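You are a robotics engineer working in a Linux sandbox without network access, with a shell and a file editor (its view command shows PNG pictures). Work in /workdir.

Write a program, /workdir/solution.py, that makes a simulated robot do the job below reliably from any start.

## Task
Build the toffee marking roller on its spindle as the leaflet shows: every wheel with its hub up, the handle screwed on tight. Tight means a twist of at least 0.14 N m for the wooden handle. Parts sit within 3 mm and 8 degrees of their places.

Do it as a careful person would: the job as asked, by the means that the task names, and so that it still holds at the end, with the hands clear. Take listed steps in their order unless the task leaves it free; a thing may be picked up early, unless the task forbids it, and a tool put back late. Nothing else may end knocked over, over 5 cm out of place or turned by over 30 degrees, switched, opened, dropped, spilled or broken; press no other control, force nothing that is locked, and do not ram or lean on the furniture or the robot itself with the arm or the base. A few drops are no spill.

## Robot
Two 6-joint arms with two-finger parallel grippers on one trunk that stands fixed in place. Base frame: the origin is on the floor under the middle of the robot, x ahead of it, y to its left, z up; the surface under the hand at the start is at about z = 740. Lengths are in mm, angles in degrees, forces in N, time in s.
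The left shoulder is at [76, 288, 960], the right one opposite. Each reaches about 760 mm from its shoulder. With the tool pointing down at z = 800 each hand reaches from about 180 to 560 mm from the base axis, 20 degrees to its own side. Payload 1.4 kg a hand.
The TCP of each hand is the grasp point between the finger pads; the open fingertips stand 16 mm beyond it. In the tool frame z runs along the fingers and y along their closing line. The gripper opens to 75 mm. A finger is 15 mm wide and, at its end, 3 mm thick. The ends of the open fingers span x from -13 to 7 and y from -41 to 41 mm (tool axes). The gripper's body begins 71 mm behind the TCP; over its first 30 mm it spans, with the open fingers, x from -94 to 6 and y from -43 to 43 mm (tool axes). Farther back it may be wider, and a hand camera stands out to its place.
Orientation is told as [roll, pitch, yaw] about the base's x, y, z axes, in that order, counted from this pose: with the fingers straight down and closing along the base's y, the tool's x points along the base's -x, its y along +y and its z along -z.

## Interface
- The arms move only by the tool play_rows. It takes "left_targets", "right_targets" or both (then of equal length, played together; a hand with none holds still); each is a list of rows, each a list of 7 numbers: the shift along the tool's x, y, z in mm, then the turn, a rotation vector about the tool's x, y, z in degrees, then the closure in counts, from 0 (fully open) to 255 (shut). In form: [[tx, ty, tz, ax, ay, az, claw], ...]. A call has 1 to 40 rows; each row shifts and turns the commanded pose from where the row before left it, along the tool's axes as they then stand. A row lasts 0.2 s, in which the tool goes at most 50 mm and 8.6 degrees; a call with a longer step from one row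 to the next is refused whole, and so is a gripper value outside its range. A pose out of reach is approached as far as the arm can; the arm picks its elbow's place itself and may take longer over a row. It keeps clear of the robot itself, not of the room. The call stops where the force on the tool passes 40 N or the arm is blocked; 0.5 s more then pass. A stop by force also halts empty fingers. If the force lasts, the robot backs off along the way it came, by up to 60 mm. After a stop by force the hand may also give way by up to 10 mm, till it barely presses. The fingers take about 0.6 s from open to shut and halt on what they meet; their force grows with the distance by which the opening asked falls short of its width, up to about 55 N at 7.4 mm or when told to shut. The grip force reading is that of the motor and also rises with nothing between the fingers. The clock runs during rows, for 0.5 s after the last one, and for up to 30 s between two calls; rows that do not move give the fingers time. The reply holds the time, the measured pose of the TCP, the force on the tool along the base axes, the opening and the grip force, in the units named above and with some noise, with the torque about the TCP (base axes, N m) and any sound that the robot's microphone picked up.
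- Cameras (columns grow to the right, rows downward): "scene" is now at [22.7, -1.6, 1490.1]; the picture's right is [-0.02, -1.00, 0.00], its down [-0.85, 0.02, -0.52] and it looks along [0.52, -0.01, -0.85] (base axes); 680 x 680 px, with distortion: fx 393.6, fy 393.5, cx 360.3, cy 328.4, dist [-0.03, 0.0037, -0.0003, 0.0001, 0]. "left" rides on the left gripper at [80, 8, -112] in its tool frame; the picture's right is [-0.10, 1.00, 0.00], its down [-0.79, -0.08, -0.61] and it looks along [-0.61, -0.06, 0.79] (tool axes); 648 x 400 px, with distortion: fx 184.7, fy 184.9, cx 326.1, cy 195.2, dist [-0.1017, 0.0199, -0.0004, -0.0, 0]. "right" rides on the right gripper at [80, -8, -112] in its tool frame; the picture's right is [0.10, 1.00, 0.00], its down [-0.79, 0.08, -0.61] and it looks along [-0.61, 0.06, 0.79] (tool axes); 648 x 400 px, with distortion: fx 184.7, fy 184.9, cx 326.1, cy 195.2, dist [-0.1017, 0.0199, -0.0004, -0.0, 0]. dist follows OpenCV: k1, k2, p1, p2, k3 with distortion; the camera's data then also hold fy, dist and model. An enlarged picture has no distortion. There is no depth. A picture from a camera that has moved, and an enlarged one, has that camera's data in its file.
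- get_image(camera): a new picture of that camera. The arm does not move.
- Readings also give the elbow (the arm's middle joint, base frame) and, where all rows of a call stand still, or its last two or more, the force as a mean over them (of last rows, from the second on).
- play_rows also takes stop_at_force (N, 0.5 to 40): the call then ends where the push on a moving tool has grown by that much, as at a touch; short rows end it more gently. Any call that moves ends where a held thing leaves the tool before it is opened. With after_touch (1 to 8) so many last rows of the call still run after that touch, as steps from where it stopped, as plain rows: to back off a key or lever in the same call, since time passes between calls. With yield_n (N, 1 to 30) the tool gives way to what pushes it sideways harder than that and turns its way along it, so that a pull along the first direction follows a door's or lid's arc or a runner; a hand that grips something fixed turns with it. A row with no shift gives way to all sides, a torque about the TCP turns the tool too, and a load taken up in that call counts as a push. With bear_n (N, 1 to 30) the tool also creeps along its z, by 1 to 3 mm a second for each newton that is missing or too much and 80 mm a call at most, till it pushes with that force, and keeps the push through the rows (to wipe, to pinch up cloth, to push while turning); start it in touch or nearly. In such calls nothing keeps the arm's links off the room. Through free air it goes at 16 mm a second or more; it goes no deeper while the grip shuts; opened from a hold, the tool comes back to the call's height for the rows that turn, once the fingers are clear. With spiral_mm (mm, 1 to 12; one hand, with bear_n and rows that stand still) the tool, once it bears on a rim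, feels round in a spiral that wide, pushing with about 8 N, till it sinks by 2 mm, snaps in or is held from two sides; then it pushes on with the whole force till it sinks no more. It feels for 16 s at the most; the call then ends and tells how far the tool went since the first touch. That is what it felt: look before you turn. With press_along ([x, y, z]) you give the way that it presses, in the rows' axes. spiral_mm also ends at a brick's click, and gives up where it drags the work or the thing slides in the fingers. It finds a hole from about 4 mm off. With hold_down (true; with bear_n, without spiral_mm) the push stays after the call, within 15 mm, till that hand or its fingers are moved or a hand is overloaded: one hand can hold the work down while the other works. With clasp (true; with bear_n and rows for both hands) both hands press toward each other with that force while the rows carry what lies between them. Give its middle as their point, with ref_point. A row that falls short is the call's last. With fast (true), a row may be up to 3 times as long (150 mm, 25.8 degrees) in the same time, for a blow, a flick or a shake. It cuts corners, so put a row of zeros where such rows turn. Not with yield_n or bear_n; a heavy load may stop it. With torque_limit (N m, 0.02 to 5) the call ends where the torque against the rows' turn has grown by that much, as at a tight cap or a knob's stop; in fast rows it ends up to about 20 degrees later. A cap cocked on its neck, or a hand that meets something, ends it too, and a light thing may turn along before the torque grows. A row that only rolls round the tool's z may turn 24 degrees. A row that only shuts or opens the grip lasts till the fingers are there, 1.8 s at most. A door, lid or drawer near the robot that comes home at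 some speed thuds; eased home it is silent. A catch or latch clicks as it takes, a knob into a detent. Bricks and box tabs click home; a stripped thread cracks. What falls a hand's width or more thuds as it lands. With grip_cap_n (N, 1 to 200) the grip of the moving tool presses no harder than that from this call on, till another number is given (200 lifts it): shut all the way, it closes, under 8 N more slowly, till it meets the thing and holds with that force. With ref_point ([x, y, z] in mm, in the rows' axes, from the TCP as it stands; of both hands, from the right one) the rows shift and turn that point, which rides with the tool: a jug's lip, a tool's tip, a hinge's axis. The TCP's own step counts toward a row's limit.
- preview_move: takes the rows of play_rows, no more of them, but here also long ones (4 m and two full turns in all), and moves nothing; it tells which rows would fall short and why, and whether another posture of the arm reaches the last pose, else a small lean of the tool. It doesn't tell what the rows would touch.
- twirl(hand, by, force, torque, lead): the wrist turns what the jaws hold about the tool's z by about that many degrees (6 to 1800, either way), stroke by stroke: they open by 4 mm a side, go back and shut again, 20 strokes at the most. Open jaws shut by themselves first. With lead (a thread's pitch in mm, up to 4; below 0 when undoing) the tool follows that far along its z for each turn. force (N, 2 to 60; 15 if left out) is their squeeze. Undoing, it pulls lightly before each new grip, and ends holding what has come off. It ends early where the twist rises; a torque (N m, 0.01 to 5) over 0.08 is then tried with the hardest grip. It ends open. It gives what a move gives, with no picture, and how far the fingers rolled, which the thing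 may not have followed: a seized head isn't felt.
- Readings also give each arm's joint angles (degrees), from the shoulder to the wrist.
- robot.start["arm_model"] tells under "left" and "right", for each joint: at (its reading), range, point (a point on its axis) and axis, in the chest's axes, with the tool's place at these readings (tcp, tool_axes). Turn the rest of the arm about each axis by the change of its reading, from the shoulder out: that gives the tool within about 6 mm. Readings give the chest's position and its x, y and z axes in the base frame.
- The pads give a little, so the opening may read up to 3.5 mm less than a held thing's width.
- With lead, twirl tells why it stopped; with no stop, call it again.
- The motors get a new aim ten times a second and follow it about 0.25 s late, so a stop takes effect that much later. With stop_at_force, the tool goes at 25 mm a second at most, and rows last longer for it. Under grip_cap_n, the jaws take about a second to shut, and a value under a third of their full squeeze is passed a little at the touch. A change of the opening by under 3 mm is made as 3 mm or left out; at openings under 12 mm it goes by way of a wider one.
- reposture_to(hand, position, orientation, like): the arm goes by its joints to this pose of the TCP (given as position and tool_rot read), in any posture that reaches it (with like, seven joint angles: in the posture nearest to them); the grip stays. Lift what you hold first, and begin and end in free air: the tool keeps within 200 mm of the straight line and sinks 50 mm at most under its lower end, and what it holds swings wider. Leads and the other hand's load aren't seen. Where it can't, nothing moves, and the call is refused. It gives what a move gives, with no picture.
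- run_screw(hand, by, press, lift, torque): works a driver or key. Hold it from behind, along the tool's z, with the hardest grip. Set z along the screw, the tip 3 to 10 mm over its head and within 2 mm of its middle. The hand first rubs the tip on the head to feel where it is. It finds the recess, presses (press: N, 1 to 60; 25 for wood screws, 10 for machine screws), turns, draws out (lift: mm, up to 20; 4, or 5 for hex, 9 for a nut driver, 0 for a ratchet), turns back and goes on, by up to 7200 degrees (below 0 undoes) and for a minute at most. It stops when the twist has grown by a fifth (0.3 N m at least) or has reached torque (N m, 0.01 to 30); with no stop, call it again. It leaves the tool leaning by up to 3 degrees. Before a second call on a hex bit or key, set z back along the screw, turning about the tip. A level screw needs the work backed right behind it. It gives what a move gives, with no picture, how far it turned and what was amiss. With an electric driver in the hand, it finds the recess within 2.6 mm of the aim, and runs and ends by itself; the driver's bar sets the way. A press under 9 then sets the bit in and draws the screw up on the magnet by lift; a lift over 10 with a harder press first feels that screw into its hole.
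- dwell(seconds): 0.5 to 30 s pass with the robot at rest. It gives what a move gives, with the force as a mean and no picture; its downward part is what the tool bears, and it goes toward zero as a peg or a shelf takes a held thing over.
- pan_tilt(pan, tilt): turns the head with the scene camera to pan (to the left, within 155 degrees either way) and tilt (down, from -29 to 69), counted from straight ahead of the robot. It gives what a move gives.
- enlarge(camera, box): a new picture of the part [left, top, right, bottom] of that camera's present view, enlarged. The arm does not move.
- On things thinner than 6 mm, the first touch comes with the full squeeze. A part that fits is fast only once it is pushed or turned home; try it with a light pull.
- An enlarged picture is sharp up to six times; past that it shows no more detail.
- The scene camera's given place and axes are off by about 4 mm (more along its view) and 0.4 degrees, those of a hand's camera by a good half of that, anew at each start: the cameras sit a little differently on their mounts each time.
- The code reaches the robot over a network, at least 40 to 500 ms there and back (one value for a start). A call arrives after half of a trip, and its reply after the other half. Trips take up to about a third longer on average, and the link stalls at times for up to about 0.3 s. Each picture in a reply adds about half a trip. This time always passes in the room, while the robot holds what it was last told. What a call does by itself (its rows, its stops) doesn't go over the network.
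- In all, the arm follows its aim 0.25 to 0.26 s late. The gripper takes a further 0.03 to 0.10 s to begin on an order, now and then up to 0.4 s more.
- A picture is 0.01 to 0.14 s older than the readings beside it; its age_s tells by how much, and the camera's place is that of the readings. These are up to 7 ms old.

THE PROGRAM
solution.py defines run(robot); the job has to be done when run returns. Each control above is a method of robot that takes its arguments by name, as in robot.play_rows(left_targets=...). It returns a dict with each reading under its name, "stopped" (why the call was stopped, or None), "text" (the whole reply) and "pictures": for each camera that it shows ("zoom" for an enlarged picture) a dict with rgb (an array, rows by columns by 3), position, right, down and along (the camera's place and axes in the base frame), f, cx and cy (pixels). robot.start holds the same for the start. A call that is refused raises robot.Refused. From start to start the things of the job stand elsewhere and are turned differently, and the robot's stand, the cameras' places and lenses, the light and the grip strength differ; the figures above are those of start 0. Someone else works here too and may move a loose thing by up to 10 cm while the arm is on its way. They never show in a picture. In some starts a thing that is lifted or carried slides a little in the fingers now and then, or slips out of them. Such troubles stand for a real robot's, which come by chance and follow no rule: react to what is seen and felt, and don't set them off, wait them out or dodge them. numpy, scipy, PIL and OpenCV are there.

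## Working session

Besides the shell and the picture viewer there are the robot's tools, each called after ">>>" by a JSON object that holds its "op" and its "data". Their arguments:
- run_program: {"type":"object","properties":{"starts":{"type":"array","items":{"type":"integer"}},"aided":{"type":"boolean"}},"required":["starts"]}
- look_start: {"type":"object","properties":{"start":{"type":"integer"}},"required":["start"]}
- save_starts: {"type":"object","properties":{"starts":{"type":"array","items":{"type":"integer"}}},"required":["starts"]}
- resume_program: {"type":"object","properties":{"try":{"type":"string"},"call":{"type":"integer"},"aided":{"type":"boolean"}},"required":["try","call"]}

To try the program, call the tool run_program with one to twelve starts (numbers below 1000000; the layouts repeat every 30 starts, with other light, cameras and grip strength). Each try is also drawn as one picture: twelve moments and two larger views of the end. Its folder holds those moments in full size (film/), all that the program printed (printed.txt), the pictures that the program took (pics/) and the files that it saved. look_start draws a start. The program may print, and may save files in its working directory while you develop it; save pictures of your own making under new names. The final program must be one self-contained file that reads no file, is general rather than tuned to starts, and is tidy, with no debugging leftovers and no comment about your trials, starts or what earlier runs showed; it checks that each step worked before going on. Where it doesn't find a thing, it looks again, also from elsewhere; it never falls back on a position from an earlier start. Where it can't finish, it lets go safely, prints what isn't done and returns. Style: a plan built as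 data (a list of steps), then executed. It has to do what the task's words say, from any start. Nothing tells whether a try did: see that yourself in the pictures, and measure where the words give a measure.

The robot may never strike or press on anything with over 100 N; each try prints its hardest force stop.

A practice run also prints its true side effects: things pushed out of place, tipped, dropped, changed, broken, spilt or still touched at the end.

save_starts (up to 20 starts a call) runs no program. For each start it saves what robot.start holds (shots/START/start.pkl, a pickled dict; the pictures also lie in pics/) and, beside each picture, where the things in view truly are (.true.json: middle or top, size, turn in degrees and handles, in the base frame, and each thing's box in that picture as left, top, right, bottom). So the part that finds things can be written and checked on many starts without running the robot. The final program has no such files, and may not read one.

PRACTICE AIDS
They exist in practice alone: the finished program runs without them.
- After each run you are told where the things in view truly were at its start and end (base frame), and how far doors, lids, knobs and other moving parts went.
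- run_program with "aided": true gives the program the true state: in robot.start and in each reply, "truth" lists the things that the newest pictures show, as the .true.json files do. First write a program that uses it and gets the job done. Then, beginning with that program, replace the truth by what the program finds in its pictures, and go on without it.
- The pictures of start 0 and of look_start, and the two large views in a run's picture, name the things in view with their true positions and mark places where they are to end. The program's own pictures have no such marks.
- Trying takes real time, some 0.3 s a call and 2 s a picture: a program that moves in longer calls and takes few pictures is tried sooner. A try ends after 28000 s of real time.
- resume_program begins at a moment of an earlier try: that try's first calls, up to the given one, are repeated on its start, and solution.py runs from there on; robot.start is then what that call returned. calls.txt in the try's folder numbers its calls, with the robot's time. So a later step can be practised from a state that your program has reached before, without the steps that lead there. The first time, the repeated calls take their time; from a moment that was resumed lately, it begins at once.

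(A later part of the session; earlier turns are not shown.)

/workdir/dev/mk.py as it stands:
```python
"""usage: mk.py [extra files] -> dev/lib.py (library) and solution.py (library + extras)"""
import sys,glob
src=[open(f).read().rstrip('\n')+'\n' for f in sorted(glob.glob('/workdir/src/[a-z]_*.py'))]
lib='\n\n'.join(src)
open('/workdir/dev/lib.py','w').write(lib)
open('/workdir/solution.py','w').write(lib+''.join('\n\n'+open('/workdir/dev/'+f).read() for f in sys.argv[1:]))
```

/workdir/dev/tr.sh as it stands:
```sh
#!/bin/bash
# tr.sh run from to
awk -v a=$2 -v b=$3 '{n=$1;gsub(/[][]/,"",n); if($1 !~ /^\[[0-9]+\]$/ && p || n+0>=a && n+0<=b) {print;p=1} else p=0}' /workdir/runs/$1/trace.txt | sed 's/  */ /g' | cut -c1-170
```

>>> {"op": "run_program", "data": {"starts": [202,203,204,205,206,207,208,209,210,211,212,213]}}

```text
start 202: the program ran to its end; ended at 1041 s after 682 calls; force stops 0; side effects: none; picture: runs/031_start202/film.png
truly, at the start (base frame, mm): brass marking wheel middle [320.0, 239.0, 747.0], turned 126.0 degrees; long red spacer middle [251.0, -103.0, 753.0], turned 53.0 degrees; brass marking wheel middle [343.0, 344.0, 747.0], turned 111.0 degrees; short blue spacer middle [533.0, 1.0, 747.0], turned 104.0 degrees; brass marking wheel middle [519.0, -111.0, 747.0], turned 70.0 degrees; short blue spacer middle [362.0, -218.0, 747.0], turned 20.0 degrees; brass marking wheel middle [495.0, 283.0, 747.0], turned -89.0 degrees; long red spacer middle [356.0, -106.0, 753.0], turned 48.0 degrees; brass marking wheel middle [343.0, 132.0, 747.0], turned 22.0 degrees; steel collar middle [242.0, -243.0, 745.0], turned 126.0 degrees; wooden handle middle [309.0, -111.0, 752.0], turned 79.0 degrees; roller spindle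 middle [380.0, 0.0, 881.0], turned -90.0 degrees
truly, at the end (base frame, mm): brass marking wheel middle [380.0, 0.0, 977.0], turned 149.0 degrees; long red spacer middle [380.0, 0.0, 861.0], turned -11.0 degrees; brass marking wheel middle [380.0, 0.0, 909.0], turned -6.0 degrees; short blue spacer middle [380.0, 0.0, 895.0], turned 87.0 degrees; brass marking wheel middle [380.0, 0.0, 841.0], turned 106.0 degrees; brass marking wheel middle [380.0, 0.0, 937.0], turned -118.0 degrees; long red spacer middle [380.0, 0.0, 957.0], turned -27.0 degrees; brass marking wheel middle [380.0, 0.0, 881.0], turned 15.0 degrees; steel collar middle [380.0, 0.0, 989.0], turned -146.0 degrees; wooden handle middle [380.0, 0.0, 1037.0], turned 178.0 degrees
Trouble: the long red spacer is no longer where it was
The roller is built.

start 203: the program ran to its end; ended at 938 s after 628 calls; force stops 0; side effects: none; picture: runs/031_start203/film.png
truly, at the start (base frame, mm): brass marking wheel middle [434.0, -106.0, 747.0], turned -9.0 degrees; long red spacer middle [450.0, -41.0, 753.0], turned 162.0 degrees; brass marking wheel middle [370.0, 85.0, 747.0], turned -121.0 degrees; short blue spacer middle [613.0, -94.0, 747.0], turned -144.0 degrees; brass marking wheel middle [479.0, 63.0, 747.0], turned -122.0 degrees; short blue spacer middle [488.0, -185.0, 747.0], turned -76.0 degrees; brass marking wheel middle [575.0, 220.0, 747.0], turned -89.0 degrees; long red spacer middle [502.0, -237.0, 753.0], turned 152.0 degrees; brass marking wheel middle [582.0, 52.0, 747.0], turned -165.0 degrees; steel collar middle [667.0, -127.0, 745.0], turned 68.0 degrees; wooden handle middle [332.0, -23.0, 752.0], turned -106.0 degrees; roller spindle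 middle [530.0, -50.0, 881.0], turned -90.0 degrees
truly, at the end (base frame, mm): brass marking wheel middle [530.0, -50.0, 841.0], turned -11.0 degrees; long red spacer middle [530.0, -50.0, 957.0], turned 164.0 degrees; brass marking wheel middle [530.0, -50.0, 881.0], turned -141.0 degrees; brass marking wheel middle [530.0, -50.0, 909.0], turned -83.0 degrees; short blue spacer middle [530.0, -50.0, 895.0], turned -64.0 degrees; brass marking wheel middle [530.0, -50.0, 977.0], turned -118.0 degrees; long red spacer middle [530.0, -50.0, 861.0], turned 97.0 degrees; brass marking wheel middle [530.0, -50.0, 937.0], turned 176.0 degrees; steel collar middle [530.0, -50.0, 989.0], turned 78.0 degrees; wooden handle middle [530.0, -50.0, 1037.0], turned -110.0 degrees
The roller is built.

start 204: the program ran to its end; ended at 982 s after 640 calls; force stops 0; side effects: none; picture: runs/031_start204/film.png
truly, at the start (base frame, mm): brass marking wheel middle [403.0, 380.0, 747.0], turned -39.0 degrees; long red spacer middle [437.0, -76.0, 753.0], turned -170.0 degrees; brass marking wheel middle [406.0, 182.0, 747.0], turned 149.0 degrees; short blue spacer middle [422.0, -130.0, 747.0], turned -38.0 degrees; brass marking wheel middle [334.0, 85.0, 747.0], turned -169.0 degrees; short blue spacer middle [386.0, -38.0, 747.0], turned 64.0 degrees; brass marking wheel middle [542.0, 193.0, 747.0], turned 113.0 degrees; long red spacer middle [251.0, -97.0, 753.0], turned -70.0 degrees; brass marking wheel middle [539.0, 37.0, 747.0], turned -42.0 degrees; steel collar middle [451.0, -206.0, 745.0], turned -151.0 degrees; wooden handle middle [597.0, -74.0, 752.0], turned 145.0 degrees; roller spindle middle [430.0, 50.0, 881.0],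 turned -90.0 degrees
truly, at the end (base frame, mm): brass marking wheel middle [430.0, 50.0, 909.0], turned -85.0 degrees; long red spacer middle [430.0, 50.0, 957.0], turned -149.0 degrees; brass marking wheel middle [430.0, 50.0, 881.0], turned 144.0 degrees; brass marking wheel middle [431.0, 50.0, 841.0], turned -174.0 degrees; short blue spacer middle [430.0, 50.0, 895.0], turned 77.0 degrees; brass marking wheel middle [430.0, 50.0, 937.0], turned 89.0 degrees; long red spacer middle [430.0, 50.0, 861.0], turned -20.0 degrees; brass marking wheel middle [430.0, 50.0, 977.0], turned 22.0 degrees; steel collar middle [430.0, 50.0, 989.0], turned -119.0 degrees; wooden handle middle [430.0, 50.0, 1037.0], turned -93.0 degrees
The roller is built.

start 205: the program ran to its end; ended at 1286 s after 696 calls; force stops 0; side effects: none; picture: runs/031_start205/film.png
truly, at the start (base frame, mm): brass marking wheel middle [460.0, 61.0, 747.0], turned -83.0 degrees; long red spacer middle [566.0, -166.0, 753.0], turned 89.0 degrees; brass marking wheel middle [631.0, 161.0, 747.0], turned 46.0 degrees; short blue spacer middle [657.0, -301.0, 747.0], turned 26.0 degrees; brass marking wheel middle [526.0, 298.0, 747.0], turned -173.0 degrees; short blue spacer middle [440.0, -153.0, 747.0], turned 130.0 degrees; brass marking wheel middle [355.0, 8.0, 747.0], turned -2.0 degrees; long red spacer middle [440.0, -31.0, 753.0], turned -127.0 degrees; brass marking wheel middle [351.0, 153.0, 747.0], turned -125.0 degrees; steel collar middle [645.0, -64.0, 745.0], turned -131.0 degrees; wooden handle middle [414.0, -263.0, 752.0], turned -37.0 degrees; roller spindle middle [530.0, -50.0, 881.0], turned -90.0 degrees
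truly, at the end (base frame, mm): brass marking wheel middle [530.0, -50.0, 881.0], turned -97.0 degrees; long red spacer middle [530.0, -50.0, 957.0], turned 115.0 degrees; brass marking wheel middle [530.0, -50.0, 977.0], turned 21.0 degrees; short blue spacer middle [530.0, -50.0, 923.0], turned 57.0 degrees; brass marking wheel middle [530.0, -50.0, 937.0], turned 141.0 degrees; short blue spacer middle [530.0, -50.0, 895.0], turned 134.0 degrees; brass marking wheel middle [530.0, -50.0, 841.0], turned -18.0 degrees; long red spacer middle [530.0, -50.0, 861.0], turned -118.0 degrees; brass marking wheel middle [530.0, -50.0, 909.0], turned -154.0 degrees; steel collar middle [530.0, -50.0, 989.0], turned -143.0 degrees; wooden handle middle [530.0, -50.0, 1037.0], turned -175.0 degrees
The roller is built.

start 206: the program ran to its end; ended at 1151 s after 765 calls; force stops 0; side effects: none; picture: runs/031_start206/film.png
truly, at the start (base frame, mm): brass marking wheel middle [537.0, -88.0, 747.0], turned -86.0 degrees; long red spacer middle [426.0, -290.0, 753.0], turned -68.0 degrees; brass marking wheel middle [464.0, 217.0, 747.0], turned -113.0 degrees; short blue spacer middle [576.0, 4.0, 747.0], turned 34.0 degrees; brass marking wheel middle [559.0, 115.0, 747.0], turned 157.0 degrees; short blue spacer middle [499.0, -180.0, 747.0], turned 61.0 degrees; brass marking wheel middle [356.0, 26.0, 747.0], turned 101.0 degrees; long red spacer middle [656.0, -175.0, 753.0], turned -104.0 degrees; brass marking wheel middle [474.0, 313.0, 747.0], turned 176.0 degrees; steel collar middle [418.0, -195.0, 745.0], turned 130.0 degrees; wooden handle middle [521.0, -261.0, 752.0], turned 122.0 degrees; roller spindle middle [480.0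, 0.0, 881.0], turned -90.0 degrees
truly, at the end (base frame, mm): brass marking wheel middle [480.0, 0.0, 977.0], turned -77.0 degrees; long red spacer middle [480.0, 0.0, 861.0], turned -39.0 degrees; brass marking wheel middle [480.0, 0.0, 841.0], turned -147.0 degrees; short blue spacer middle [480.0, 0.0, 923.0], turned 90.0 degrees; brass marking wheel middle [480.0, 0.0, 909.0], turned 140.0 degrees; short blue spacer middle [480.0, 0.0, 895.0], turned 68.0 degrees; brass marking wheel middle [480.0, 0.0, 937.0], turned 57.0 degrees; long red spacer middle [480.0, 0.0, 957.0], turned -67.0 degrees; brass marking wheel middle [480.0, 0.0, 881.0], turned 140.0 degrees; steel collar middle [480.0, 0.0, 989.0], turned 145.0 degrees; wooden handle middle [480.0, 0.0, 1037.0], turned -101.0 degrees
Trouble: the marking wheel is no longer where it was
Trouble: the short blue spacer is no longer where it was
Trouble: the right arm cannot go straight there
Trouble: the right arm cannot go straight there
Trouble: the short blue spacer is no longer where it was
Trouble: the short blue spacer is no longer where it was
Trouble: the short blue spacer is no longer where it was
The roller is built.

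start 207: the program ran to its end; ended at 984 s after 663 calls; force stops 0; side effects: none; picture: runs/031_start207/film.png
truly, at the start (base frame, mm): brass marking wheel middle [343.0, 127.0, 747.0], turned -48.0 degrees; long red spacer middle [430.0, -223.0, 753.0], turned 109.0 degrees; brass marking wheel middle [405.0, -43.0, 747.0], turned -27.0 degrees; short blue spacer middle [524.0, -138.0, 747.0], turned -175.0 degrees; brass marking wheel middle [463.0, 242.0, 747.0], turned 157.0 degrees; short blue spacer middle [635.0, -42.0, 747.0], turned -149.0 degrees; brass marking wheel middle [531.0, 146.0, 747.0], turned -84.0 degrees; long red spacer middle [618.0, 164.0, 753.0], turned -38.0 degrees; brass marking wheel middle [441.0, 146.0, 747.0], turned 9.0 degrees; steel collar middle [553.0, -51.0, 745.0], turned -126.0 degrees; wooden handle middle [361.0, 37.0, 752.0], turned 17.0 degrees; roller spindle middle [480.0, 50.0, 881.0], turned -90.0 degrees
truly, at the end (base frame, mm): brass marking wheel middle [480.0, 50.0, 977.0], turned -26.0 degrees; long red spacer middle [480.0, 50.0, 861.0], turned 145.0 degrees; brass marking wheel middle [480.0, 50.0, 841.0], turned -35.0 degrees; short blue spacer middle [480.0, 50.0, 895.0], turned -156.0 degrees; brass marking wheel middle [480.0, 50.0, 909.0], turned 134.0 degrees; brass marking wheel middle [480.0, 50.0, 937.0], turned -94.0 degrees; long red spacer middle [480.0, 50.0, 957.0], turned -57.0 degrees; brass marking wheel middle [480.0, 50.0, 881.0], turned 3.0 degrees; steel collar middle [480.0, 50.0, 989.0], turned -114.0 degrees; wooden handle middle [480.0, 50.0, 1037.0], turned -168.0 degrees
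The roller is built.

start 208: the program ran to its end; ended at 988 s after 668 calls; force stops 0; side effects: none; picture: runs/031_start208/film.png
truly, at the start (base frame, mm): brass marking wheel middle [389.0, -72.0, 747.0], turned -30.0 degrees; long red spacer middle [510.0, -284.0, 753.0], turned 93.0 degrees; brass marking wheel middle [394.0, 119.0, 747.0], turned 143.0 degrees; brass marking wheel middle [630.0, 155.0, 747.0], turned 57.0 degrees; short blue spacer middle [447.0, -232.0, 747.0], turned -23.0 degrees; brass marking wheel middle [545.0, 70.0, 747.0], turned -84.0 degrees; long red spacer middle [670.0, -83.0, 753.0], turned -75.0 degrees; brass marking wheel middle [496.0, 265.0, 747.0], turned -65.0 degrees; steel collar middle [653.0, -230.0, 745.0], turned 55.0 degrees; wooden handle middle [360.0, -212.0, 752.0], turned -95.0 degrees; roller spindle middle [530.0, -50.0, 881.0], turned -90.0 degrees
truly, at the end (base frame, mm): brass marking wheel middle [530.0, -50.0, 841.0], turned -47.0 degrees; long red spacer middle [530.0, -50.0, 957.0], turned 108.0 degrees; brass marking wheel middle [530.0, -50.0, 881.0], turned 119.0 degrees; brass marking wheel middle [530.0, -50.0, 977.0], turned 32.0 degrees; short blue spacer middle [530.0, -50.0, 895.0], turned -6.0 degrees; brass marking wheel middle [530.0, -50.0, 909.0], turned -63.0 degrees; long red spacer middle [530.0, -50.0, 861.0], turned -82.0 degrees; brass marking wheel middle [530.0, -50.0, 937.0], turned -112.0 degrees; steel collar middle [530.0, -50.0, 989.0], turned 73.0 degrees; wooden handle middle [530.0, -50.0, 1037.0], turned -110.0 degrees
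The roller is built.

start 209: the program ran to its end; ended at 1164 s after 652 calls; force stops 0; side effects: none; picture: runs/031_start209/film.png
truly, at the start (base frame, mm): brass marking wheel middle [405.0, 115.0, 747.0], turned -2.0 degrees; long red spacer middle [532.0, -277.0, 753.0], turned -117.0 degrees; brass marking wheel middle [374.0, 283.0, 747.0], turned -136.0 degrees; short blue spacer middle [362.0, -217.0, 747.0], turned 178.0 degrees; brass marking wheel middle [486.0, -133.0, 747.0], turned -162.0 degrees; short blue spacer middle [601.0, -95.0, 747.0], turned -68.0 degrees; brass marking wheel middle [660.0, -5.0, 747.0], turned 32.0 degrees; long red spacer middle [425.0, -210.0, 753.0], turned 6.0 degrees; brass marking wheel middle [597.0, 213.0, 747.0], turned -2.0 degrees; steel collar middle [382.0, -25.0, 745.0], turned -48.0 degrees; wooden handle middle [428.0, -405.0, 752.0], turned 19.0 degrees; roller spindle middle [530.0, -50.0, 881.0], turned -90.0 degrees
truly, at the end (base frame, mm): brass marking wheel middle [530.0, -50.0, 841.0], turned -10.0 degrees; long red spacer middle [530.0, -50.0, 861.0], turned -90.0 degrees; brass marking wheel middle [530.0, -50.0, 977.0], turned 144.0 degrees; short blue spacer middle [530.0, -50.0, 895.0], turned 144.0 degrees; brass marking wheel middle [530.0, -50.0, 909.0], turned -155.0 degrees; brass marking wheel middle [530.0, -50.0, 937.0], turned 32.0 degrees; long red spacer middle [530.0, -50.0, 957.0], turned 19.0 degrees; brass marking wheel middle [530.0, -50.0, 881.0], turned -41.0 degrees; steel collar middle [530.0, -50.0, 989.0], turned -42.0 degrees; wooden handle middle [530.0, -50.0, 1037.0], turned -175.0 degrees
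Trouble: the marking wheel is no longer where it was
The roller is built.

start 210: the program ran to its end; ended at 911 s after 594 calls; force stops 0; side effects: none; picture: runs/031_start210/film.png
truly, at the start (base frame, mm): brass marking wheel middle [404.0, 76.0, 747.0], turned -44.0 degrees; long red spacer middle [369.0, -265.0, 753.0], turned -95.0 degrees; brass marking wheel middle [341.0, 189.0, 747.0], turned 127.0 degrees; short blue spacer middle [625.0, -231.0, 747.0], turned -19.0 degrees; brass marking wheel middle [516.0, -238.0, 747.0], turned -44.0 degrees; short blue spacer middle [527.0, 52.0, 747.0], turned -118.0 degrees; brass marking wheel middle [565.0, 231.0, 747.0], turned 149.0 degrees; long red spacer middle [440.0, -137.0, 753.0], turned -33.0 degrees; brass marking wheel middle [624.0, 86.0, 747.0], turned 55.0 degrees; steel collar middle [699.0, -186.0, 745.0], turned -147.0 degrees; wooden handle middle [351.0, -159.0, 752.0], turned 133.0 degrees; roller spindle middle [530.0, -50.0, 881.0], turned -90.0 degrees
truly, at the end (base frame, mm): brass marking wheel middle [530.0, -50.0, 841.0], turned -65.0 degrees; long red spacer middle [530.0, -50.0, 957.0], turned -110.0 degrees; brass marking wheel middle [530.0, -50.0, 909.0], turned 99.0 degrees; short blue spacer middle [530.0, -50.0, 895.0], turned -9.0 degrees; brass marking wheel middle [530.0, -50.0, 881.0], turned -45.0 degrees; short blue spacer middle [530.0, -50.0, 923.0], turned -97.0 degrees; brass marking wheel middle [530.0, -50.0, 937.0], turned 106.0 degrees; long red spacer middle [530.0, -50.0, 861.0], turned -45.0 degrees; brass marking wheel middle [530.0, -50.0, 977.0], turned 37.0 degrees; steel collar middle [530.0, -50.0, 989.0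], turned -130.0 degrees; wooden handle middle [530.0, -50.0, 1037.0], turned -108.0 degrees
The roller is built.

start 211: the program ran to its end; ended at 1169 s after 676 calls; force stops 0; side effects: none; picture: runs/031_start211/film.png
truly, at the start (base frame, mm): brass marking wheel middle [344.0, -163.0, 747.0], turned 127.0 degrees; long red spacer middle [511.0, -250.0, 753.0], turned -136.0 degrees; brass marking wheel middle [444.0, -154.0, 747.0], turned -138.0 degrees; short blue spacer middle [679.0, -297.0, 747.0], turned -149.0 degrees; brass marking wheel middle [555.0, 132.0, 747.0], turned -131.0 degrees; short blue spacer middle [365.0, -268.0, 747.0], turned -108.0 degrees; brass marking wheel middle [452.0, 34.0, 747.0], turned 57.0 degrees; long red spacer middle [464.0, -333.0, 753.0], turned -137.0 degrees; brass marking wheel middle [472.0, 324.0, 747.0], turned 118.0 degrees; steel collar middle [441.0, -282.0, 745.0], turned -4.0 degrees; wooden handle middle [607.0, -78.0, 752.0], turned -101.0 degrees
truly, at the end (base frame, mm): brass marking wheel middle [530.0, -50.0, 937.0], turned 97.0 degrees; long red spacer middle [530.0, -50.0, 861.0], turned -153.0 degrees; brass marking wheel middle [530.0, -50.0, 841.0], turned -131.0 degrees; short blue spacer middle [530.0, -50.0, 895.0], turned -119.0 degrees; brass marking wheel middle [530.0, -50.0, 909.0], turned -155.0 degrees; short blue spacer middle [530.0, -50.0, 923.0], turned -47.0 degrees; brass marking wheel middle [530.0, -50.0, 881.0], turned 60.0 degrees; long red spacer middle [530.0, -50.0, 957.0], turned -51.0 degrees; brass marking wheel middle [530.0, -50.0, 977.0], turned 69.0 degrees; steel collar middle [530.0, -50.0, 989.0], turned 22.0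 degrees; wooden handle middle [530.0, -50.0, 1037.0], turned -109.0 degrees
The roller is built.

start 212: the program ran to its end; ended at 1096 s after 688 calls; force stops 0; side effects: none; picture: runs/031_start212/film.png
truly, at the start (base frame, mm): brass marking wheel middle [492.0, 322.0, 747.0], turned 85.0 degrees; long red spacer middle [490.0, 33.0, 753.0], turned 40.0 degrees; brass marking wheel middle [370.0, -20.0, 747.0], turned -138.0 degrees; short blue spacer middle [681.0, -58.0, 747.0], turned 1.0 degrees; brass marking wheel middle [608.0, -121.0, 747.0], turned 171.0 degrees; short blue spacer middle [428.0, -110.0, 747.0], turned 68.0 degrees; brass marking wheel middle [598.0, 40.0, 747.0], turned 0.0 degrees; long red spacer middle [421.0, -392.0, 753.0], turned -126.0 degrees; brass marking wheel middle [423.0, 212.0, 747.0], turned -147.0 degrees; steel collar middle [371.0, -252.0, 745.0], turned -103.0 degrees; wooden handle middle [516.0, -176.0, 752.0], turned -100.0 degrees; roller spindle middle [530.0, -50.0, 881.0], turned -90.0 degrees
truly, at the end (base frame, mm): brass marking wheel middle [530.0, -50.0, 909.0], turned 32.0 degrees; long red spacer middle [530.0, -50.0, 957.0], turned 32.0 degrees; brass marking wheel middle [530.0, -50.0, 841.0], turned -154.0 degrees; short blue spacer middle [530.0, -50.0, 923.0], turned -11.0 degrees; brass marking wheel middle [530.0, -50.0, 977.0], turned 106.0 degrees; short blue spacer middle [530.0, -50.0, 895.0], turned 63.0 degrees; brass marking wheel middle [530.0, -50.0, 937.0], turned -4.0 degrees; long red spacer middle [530.0, -50.0, 861.0], turned -82.0 degrees; brass marking wheel middle [530.0, -50.0, 881.0], turned 176.0 degrees; steel collar middle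 [530.0, -50.0, 989.0], turned -47.0 degrees; wooden handle middle [530.0, -50.0, 1037.0], turned -109.0 degrees
The roller is built.

start 213: the program ran to its end; ended at 1049 s after 688 calls; force stops 0; side effects: none; picture: runs/031_start213/film.png
truly, at the start (base frame, mm): brass marking wheel middle [473.0, -118.0, 747.0], turned -157.0 degrees; long red spacer middle [315.0, -332.0, 753.0], turned -39.0 degrees; brass marking wheel middle [338.0, 343.0, 747.0], turned -129.0 degrees; short blue spacer middle [278.0, 45.0, 747.0], turned -139.0 degrees; brass marking wheel middle [380.0, 23.0, 747.0], turned 39.0 degrees; short blue spacer middle [518.0, -192.0, 747.0], turned 130.0 degrees; brass marking wheel middle [632.0, 73.0, 747.0], turned 111.0 degrees; long red spacer middle [369.0, -212.0, 753.0], turned 64.0 degrees; brass marking wheel middle [530.0, 132.0, 747.0], turned 92.0 degrees; steel collar middle [569.0, -35.0, 745.0], turned 139.0 degrees; wooden handle middle [347.0, -118.0, 752.0], turned -22.0 degrees; roller spindle middle [480.0, 0.0, 881.0], turned -90.0 degrees
truly, at the end (base frame, mm): brass marking wheel middle [480.0, 0.0, 937.0], turned -147.0 degrees; long red spacer middle [480.0, 0.0, 957.0], turned 52.0 degrees; brass marking wheel middle [480.0, 0.0, 977.0], turned 138.0 degrees; short blue spacer middle [480.0, 0.0, 923.0], turned 177.0 degrees; brass marking wheel middle [480.0, 0.0, 841.0], turned 33.0 degrees; brass marking wheel middle [480.0, 0.0, 909.0], turned 106.0 degrees; long red spacer middle [480.0, 0.0, 861.0], turned 105.0 degrees; brass marking wheel middle [480.0, 0.0, 881.0], turned 69.0 degrees; steel collar middle [480.0, 0.0, 989.0], turned 83.0 degrees; wooden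 handle middle [480.0, 0.0, 1037.0], turned -102.0 degrees
The roller is built.
```

View /workdir/runs/031_start206/film.png

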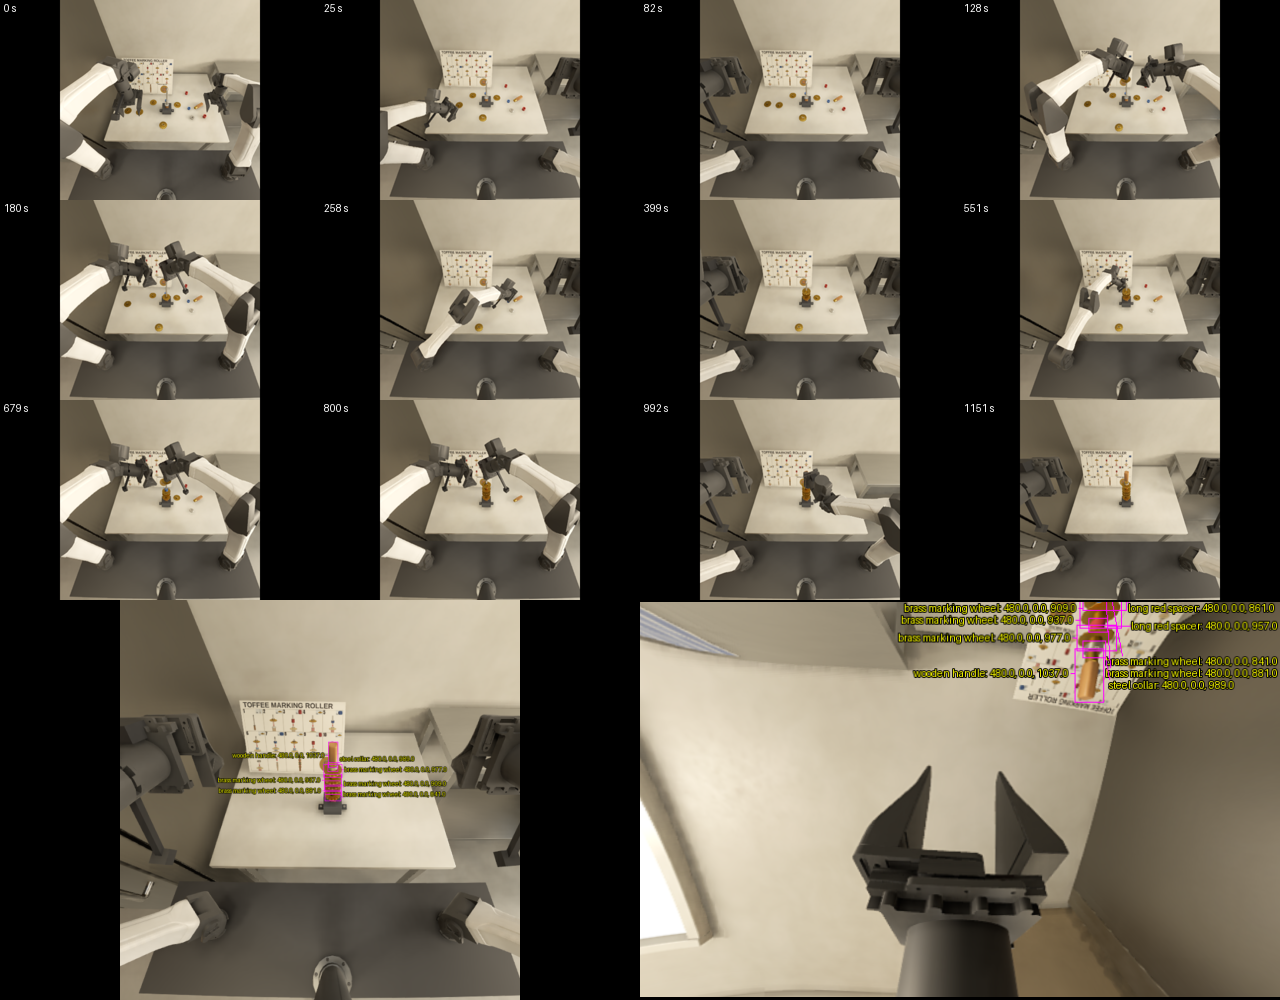

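```bash
cd /workdir/runs; ls 031_start206 031_start206/film; ls 031_start206/pics | wc -l; cat 031_start206/printed.txt
```

```text
031_start206:
calls.txt
film
film.png
pics
printed.txt
solution.py

031_start206/film:
00_0s.png
01_25s.png
02_82s.png
03_128s.png
04_180s.png
05_258s.png
06_399s.png
07_551s.png
08_679s.png
09_800s.png
10_992s.png
11_1151s.png
402
Trouble: the marking wheel is no longer where it was
Trouble: the short blue spacer is no longer where it was
Trouble: the right arm cannot go straight there
Trouble: the right arm cannot go straight there
Trouble: the short blue spacer is no longer where it was
Trouble: the short blue spacer is no longer where it was
Trouble: the short blue spacer is no longer where it was
The roller is built.
```

```bash
cd /workdir/dev; python3 mk.py x0.py; wc -l ../solution.py
```

```text
2248 ../solution.py
```

>>> {"op": "run_program", "data": {"starts": [206,236,266], "aided": true}}

```text
start 206: the program ran to its end; ended at 957 s after 630 calls; force stops 0; side effects: none; picture: runs/032_start206/film.png
truly, at the start (base frame, mm): brass marking wheel middle [537.0, -88.0, 747.0], turned -86.0 degrees; long red spacer middle [426.0, -290.0, 753.0], turned -68.0 degrees; brass marking wheel middle [464.0, 217.0, 747.0], turned -113.0 degrees; short blue spacer middle [576.0, 4.0, 747.0], turned 34.0 degrees; brass marking wheel middle [559.0, 115.0, 747.0], turned 157.0 degrees; short blue spacer middle [499.0, -180.0, 747.0], turned 61.0 degrees; brass marking wheel middle [356.0, 26.0, 747.0], turned 101.0 degrees; long red spacer middle [656.0, -175.0, 753.0], turned -104.0 degrees; brass marking wheel middle [474.0, 313.0, 747.0], turned 176.0 degrees; steel collar middle [418.0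, -195.0, 745.0], turned 130.0 degrees; wooden handle middle [521.0, -261.0, 752.0], turned 122.0 degrees; roller spindle middle [480.0, 0.0, 881.0], turned -90.0 degrees
truly, at the end (base frame, mm): brass marking wheel middle [480.0, 1.0, 977.0], turned -75.0 degrees; long red spacer middle [480.0, 0.0, 861.0], turned -37.0 degrees; brass marking wheel middle [480.0, 0.0, 881.0], turned -145.0 degrees; short blue spacer middle [480.0, 0.0, 923.0], turned -27.0 degrees; brass marking wheel middle [480.0, 1.0, 937.0], turned 143.0 degrees; short blue spacer middle [480.0, 0.0, 895.0], turned 71.0 degrees; brass marking wheel middle [480.0, 0.0, 841.0], turned 86.0 degrees; long red spacer middle [480.0, 1.0, 957.0], turned -65.0 degrees; brass marking wheel middle [480.0, 0.0, 909.0], turned 143.0 degrees; steel collar middle [480.0, 0.0, 989.0], turned 147.0 degrees; wooden handle middle [480.0, 0.0, 1037.0], turned -99.0 degrees
[279] the short blue spacer is no longer where it was
[320] the right arm cannot go straight there
[321] the right arm cannot go straight there
The roller is built.

start 236: the program ran to its end; ended at 898 s after 605 calls; force stops 0; side effects: none; picture: runs/032_start236/film.png
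truly, at the start (base frame, mm): brass marking wheel middle [537.0, -88.0, 747.0], turned -86.0 degrees; long red spacer middle [426.0, -290.0, 753.0], turned -68.0 degrees; brass marking wheel middle [464.0, 217.0, 747.0], turned -113.0 degrees; short blue spacer middle [576.0, 4.0, 747.0], turned 34.0 degrees; brass marking wheel middle [559.0, 115.0, 747.0], turned 157.0 degrees; short blue spacer middle [499.0, -180.0, 747.0], turned 61.0 degrees; brass marking wheel middle [356.0, 26.0, 747.0], turned 101.0 degrees; long red spacer middle [656.0, -175.0, 753.0], turned -104.0 degrees; brass marking wheel middle [474.0, 313.0, 747.0], turned 176.0 degrees; steel collar middle [418.0, -195.0, 745.0], turned 130.0 degrees; wooden handle middle [521.0, -261.0, 752.0], turned 122.0 degrees; roller spindle middle [480.0, 0.0, 881.0], turned -90.0 degrees
truly, at the end (base frame, mm): brass marking wheel middle [480.0, 0.0, 977.0], turned -76.0 degrees; long red spacer middle [480.0, 0.0, 861.0], turned -39.0 degrees; brass marking wheel middle [480.0, 0.0, 881.0], turned -147.0 degrees; short blue spacer middle [480.0, 0.0, 923.0], turned 90.0 degrees; brass marking wheel middle [480.0, 0.0, 937.0], turned 141.0 degrees; short blue spacer middle [480.0, 0.0, 895.0], turned 69.0 degrees; brass marking wheel middle [480.0, 0.0, 841.0], turned 84.0 degrees; long red spacer middle [480.0, 0.0, 957.0], turned -64.0 degrees; brass marking wheel middle [480.0, 0.0, 909.0], turned 141.0 degrees; steel collar middle [480.0, 0.0, 989.0], turned 147.0 degrees; wooden handle middle [480.0, 0.0, 1037.0], turned -101.0 degrees
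The roller is built.

start 266: the program ran to its end; ended at 1243 s after 682 calls; force stops 0; side effects: none; picture: runs/032_start266/film.png
truly, at the start (base frame, mm): brass marking wheel middle [537.0, -88.0, 747.0], turned -86.0 degrees; long red spacer middle [426.0, -290.0, 753.0], turned -68.0 degrees; brass marking wheel middle [464.0, 217.0, 747.0], turned -113.0 degrees; short blue spacer middle [576.0, 4.0, 747.0], turned 34.0 degrees; brass marking wheel middle [559.0, 115.0, 747.0], turned 157.0 degrees; short blue spacer middle [499.0, -180.0, 747.0], turned 61.0 degrees; brass marking wheel middle [356.0, 26.0, 747.0], turned 101.0 degrees; long red spacer middle [656.0, -175.0, 753.0], turned -104.0 degrees; brass marking wheel middle [474.0, 313.0, 747.0], turned 176.0 degrees; steel collar middle [418.0, -195.0, 745.0], turned 130.0 degrees; wooden handle middle [521.0, -261.0, 752.0], turned 122.0 degrees; roller spindle middle [480.0, 0.0, 881.0], turned -90.0 degrees
truly, at the end (base frame, mm): brass marking wheel middle [480.0, 0.0, 977.0], turned -103.0 degrees; long red spacer middle [480.0, 0.0, 861.0], turned -37.0 degrees; brass marking wheel middle [480.0, 0.0, 881.0], turned -148.0 degrees; short blue spacer middle [480.0, 0.0, 923.0], turned -33.0 degrees; brass marking wheel middle [480.0, 0.0, 937.0], turned 141.0 degrees; brass marking wheel middle [480.0, 0.0, 841.0], turned 84.0 degrees; long red spacer middle [480.0, 0.0, 957.0], turned -71.0 degrees; brass marking wheel middle [480.0, 0.0, 909.0], turned 140.0 degrees; steel collar middle [480.0, 0.0, 989.0], turned 143.0 degrees; wooden handle middle [480.0, 0.0, 1037.0], turned -102.0 degrees
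[303] the short blue spacer is no longer where it was
The roller is built.
```

```bash
cd /workdir/dev; ./tr.sh 032_start206 262 345; echo; ./tr.sh 032_start266 285 325; cat ev.py
```

```text
[270] settle True 11 [ 1.2 -0.3 1.9] [4.8, -1.8, 0.5]
[278] settle True 8 [-0.5 0. -0.9] [-1.2, 0.9, 0.4]
[279] not right blue 0.52
[279] TROUBLE in look_at the short blue spacer is no longer where it was
[279] TROUBLE the short blue spacer is no longer where it was
[279] get_clear left 36.8 [98.4 12.6 14.4] False
[281] get_clear right 74.5 [-44. -83.2 328.7] False
[285] scan scene ['wheel 3'] missing ['blue']
[286] collar find [ 408.9 -192.7 740. ] 0.68 seen 1.00
[286] scan scene ['handle 5~', 'wheel 6', 'red 8', 'collar 10'] missing ['blue']
[287] scan scene ['wheel 6', 'wheel 3', 'red 8'] missing ['blue']
[288] scan scene ['wheel 3'] missing ['blue']
[289] scan scene ['handle 5~', 'wheel 6', 'red 8'] missing ['blue']
[290] scan scene ['wheel 3', 'wheel 6'] missing ['blue']
[291] scan scene ['wheel 3'] missing ['blue']
[292] collar find [ 408.7 -192.7 740. ] 0.65 seen 1.00
[292] scan scene ['handle 5~', 'collar 10'] missing ['blue']
[292] MOUNT blue
[293] scan scene ['wheel 3'] missing ['blue']
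[294] collar find [ 408.9 -192.7 740. ] 0.68 seen 1.00
[294] scan scene ['handle 5~', 'wheel 6', 'red 8', 'collar 10'] missing ['blue']
[295] scan scene ['wheel 6', 'wheel 3', 'red 8'] missing ['blue']
[296] scan scene ['wheel 3'] missing ['blue']
[297] scan scene ['handle 5~', 'wheel 6', 'red 8'] missing ['blue']
[298] scan scene ['wheel 3', 'wheel 6'] missing ['blue']
[299] scan scene ['wheel 3'] missing ['blue']
[300] collar find [ 408.7 -192.7 740. ] 0.64 seen 1.00
[300] scan scene ['handle 5~', 'collar 10'] missing ['blue']
[304] scan left ['wheel 3', 'blue 11'] missing []
[304] pick blue 11 [565.4 7.4 740. ] right az 95 tilt 49 lean 0 along 0 merit 16
[308] look blue 11 0.58 fit-pred [ 4.7 5.9 -2.3] allow [-1.2 1.1 -0.5] corner-place [-9.3 -5.3 30.9] 
[310] look blue 11 0.62 fit-pred [ 2.6 3.9 -1.2] allow [-0.3 0.6 -0.9] corner-place [-3.5 -0.6 16.8] 
[315] settle True 5 [ 5.2 1.5 10.8] [-3.9, -1.2, 1.0]
[318] settle True 3 [2. 0.6 1.4] [0.5, -0.4, 0.3]
[319] look blue 11 0.68 fit-pred [1.2 0.9 0.2] allow [-0. -0.3 1.1] corner-place [1.3 0.9 2.5] 
[320] TROUBLE in pick the right arm cannot go straight there
[320] TROUBLE the right arm cannot go straight there
[320] get_clear left 74.5 [104.9 89. 151.4] False
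[321] get_clear right 22.8 [99.1 0.1 16.4] True
[321] TROUBLE in get_clear the right arm cannot go straight there
[321] TROUBLE the right arm cannot go straight there
[321] MOUNT blue
[326] watcher ['right', 'left'] 37 -55 [-56.3 73.9 63.3]
[327] side right blue [-1.5 -0.9 -0.8] score 0.65 seen 0.84
[327] side right rod [-1. 0. 0.] score 1.21 seen 1.00
[328] side left blue [ 3.7 0.8 -0.7] score 0.79 seen 0.48
[328] side left rod [0.8 0. 0. ] score 1.36 seen 1.00
[328] aim [-2.5 -1.5 0. ] foot-aim [ 3.6 2.5 19.7] tilt 48.8 TRUE [ 4. 2. 19.] 0
[331] settle True 2 [ 0.6 -0.3 1.8] [0.8, -0.5, -0.4]
[332] side right blue [-1.1 0.2 0.2] score 0.60 seen 0.74
[332] side right rod [-0.6 0. 0. ] score 1.15 seen 1.00
[333] side left blue [3.5 1.5 0.2] score 0.77 seen 0.30
[333] side left rod [0.8 0. 0. ] score 1.26 seen 1.00
[333] aim [-2.3 -1.3 0. ] foot-aim [ 0.5 -0.5 8. ] tilt 49.0 TRUE [ 1. -1. 7.] 0
[335] settle True 2 [0.4 0.3 2.3] [1.8, 0.4, -0.1]
[341] side right blue [-1.2 0.9 -0.2] score 0.75 seen 0.85
[341] seated True
[341] DONE blue 448.7
[341] MOUNT wheel
[341] pick wheel 3 [550.1 121.8 740. ] left az -20 tilt 45 lean 0 along 0 merit 44
[345] look wheel 3 0.50 fit-pred [-2.3 3.2 -0. ] allow [-1.5 1.9 -0.8] corner-place [ 1.1 -2.3 48.2] 

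[285] side left wheel [1.5 2.8 0.1] score 0.64 seen 0.93
[285] seated True
[285] DONE wheel 462.2
[285] MOUNT blue
[285] pick blue 11 [564.4 5.8 740. ] left az -94 tilt 49 lean 0 along 0 merit 27
[289] look blue 11 0.56 fit-pred [ 4. -1. -1.5] allow [ 1.6 0.5 -1.2] corner-place [-4.3 -2.1 42.8] 
[291] look blue 11 0.61 fit-pred [ 2.7 -0.4 -2.1] allow [ 1.5 0.9 -1.5] corner-place [ 3.3 -2.1 17.7] 
[300] settle True 9 [-2.5 0.5 -4.7] [1.9, 0.4, 0.3]
[302] settle True 2 [ 0.7 -1.5 -0.4] [7.9, -1.8, 0.0]
[303] not right blue 0.45
[303] TROUBLE in look_at the short blue spacer is no longer where it was
[303] TROUBLE the short blue spacer is no longer where it was
[303] get_clear left 36.7 [100.9 9.6 14.8] False
[305] get_clear right 74.6 [-42.6 -83.4 330.7] False
[309] scan scene ['wheel 3'] missing ['blue']
[310] collar find [ 408.7 -192.8 740. ] 0.71 seen 1.00
[310] scan scene ['handle 4~', 'wheel 10', 'red 7', 'collar 9'] missing ['blue']
[311] scan scene ['wheel 10', 'wheel 3', 'red 7'] missing ['blue']
[312] scan scene ['wheel 3'] missing ['blue']
[313] scan scene ['handle 4~', 'wheel 10', 'red 7'] missing ['blue']
[314] scan scene ['wheel 3', 'wheel 10'] missing ['blue']
[315] scan scene ['wheel 3'] missing ['blue']
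[316] collar find [ 408.3 -193.3 740. ] 0.71 seen 1.00
[316] scan scene ['handle 4~', 'collar 9'] missing ['blue']
[316] MOUNT blue
[317] scan scene ['wheel 3'] missing ['blue']
[318] collar find [ 408.7 -193. 740. ] 0.72 seen 1.00
[318] scan scene ['handle 4~', 'wheel 10', 'red 7', 'collar 9'] missing ['blue']
[319] scan scene ['wheel 10', 'wheel 3', 'red 7'] missing ['blue']
[320] scan scene ['wheel 3'] missing ['blue']
[321] scan scene ['handle 4~', 'wheel 10', 'red 7'] missing ['blue']
[322] scan scene ['wheel 3', 'wheel 10'] missing ['blue']
[323] scan scene ['wheel 3'] missing ['blue']
[324] collar find [ 408.3 -193.2 740. ] 0.71 seen 1.00
[324] scan scene ['handle 4~', 'collar 9'] missing ['blue']
from off import *
_S={}
def scr(L):
    out=[]
    for p,a,o,g in L:
        k=p.tobytes()
        if k not in _S: _S[k]=Solid(p)
        out.append((_S[k],a,o,g))
    return out
_F={}
def picfile(run,n):
    if run not in _F:
        log=pickle.load(open(f'/workdir/runs/{run}/log.pkl','rb'));fs=[f for f in sorted(glob.glob(f'/workdir/runs/{run}/pics/*.png')) if '/000_' not in f]
        _F[run]=dict(zip([i+1 for i,l in enumerate(log) if l[3]],fs))
    return _F[run][n]
def view_of(run,vs):
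    v=loadview(picfile(run,vs['n']),vs['camera']);v.position,v.axes=vs['position'],vs['axes'];return v
def events(run,kind=None): return [e for e in pickle.load(open(f'/workdir/runs/{run}/ev.pkl','rb')) if kind in(None,e[0])]
def side_image(run,e,im=None):
    _,vs,nm,axes,origin,ra,ru,S,val,score=e;v=view_of(run,vs);im=bgr(v) if im is None else im;fr=side_axes(v,origin)
    draw(im,v,SHAPES.get(nm,UPPER_ROD),turn(-val[2]*fr[:,2])@axes,origin+fr[:,:2]@val[:2],scr(S),(0,255,0) if nm!='rod' else(0,0,255),k=1.0001);return im
def look_image(run,e):
    _,vs,kind,place,yaw,S,score=e;v=view_of(run,vs);im=bgr(v);draw(im,v,SHAPES[kind],*resting_pose(kind,place,yaw),scr(S),k=1.0001);return im
def label(im,t):
    cv2.putText(im,t,(5,22),0,.7,(0,255,255),2);return im
def show(run,ns,cols=3,size=(540,333)):
    ims={}
    for e in events(run):
        n=e[1]['n']
        if n in ns: ims[n]=side_image(run,e,ims.get(n)) if e[0]=='side' else look_image(run,e)
    for n in ns:
        if n not in ims: ims[n]=cv2.imread(picfile(run,n))
    montage([label(ims[n],str(n)) for n in ns],cols,'/workdir/pics/m.png',size)
if __name__=='__main__':
    import sys;show(sys.argv[1],list(map(int,sys.argv[2:])))
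```

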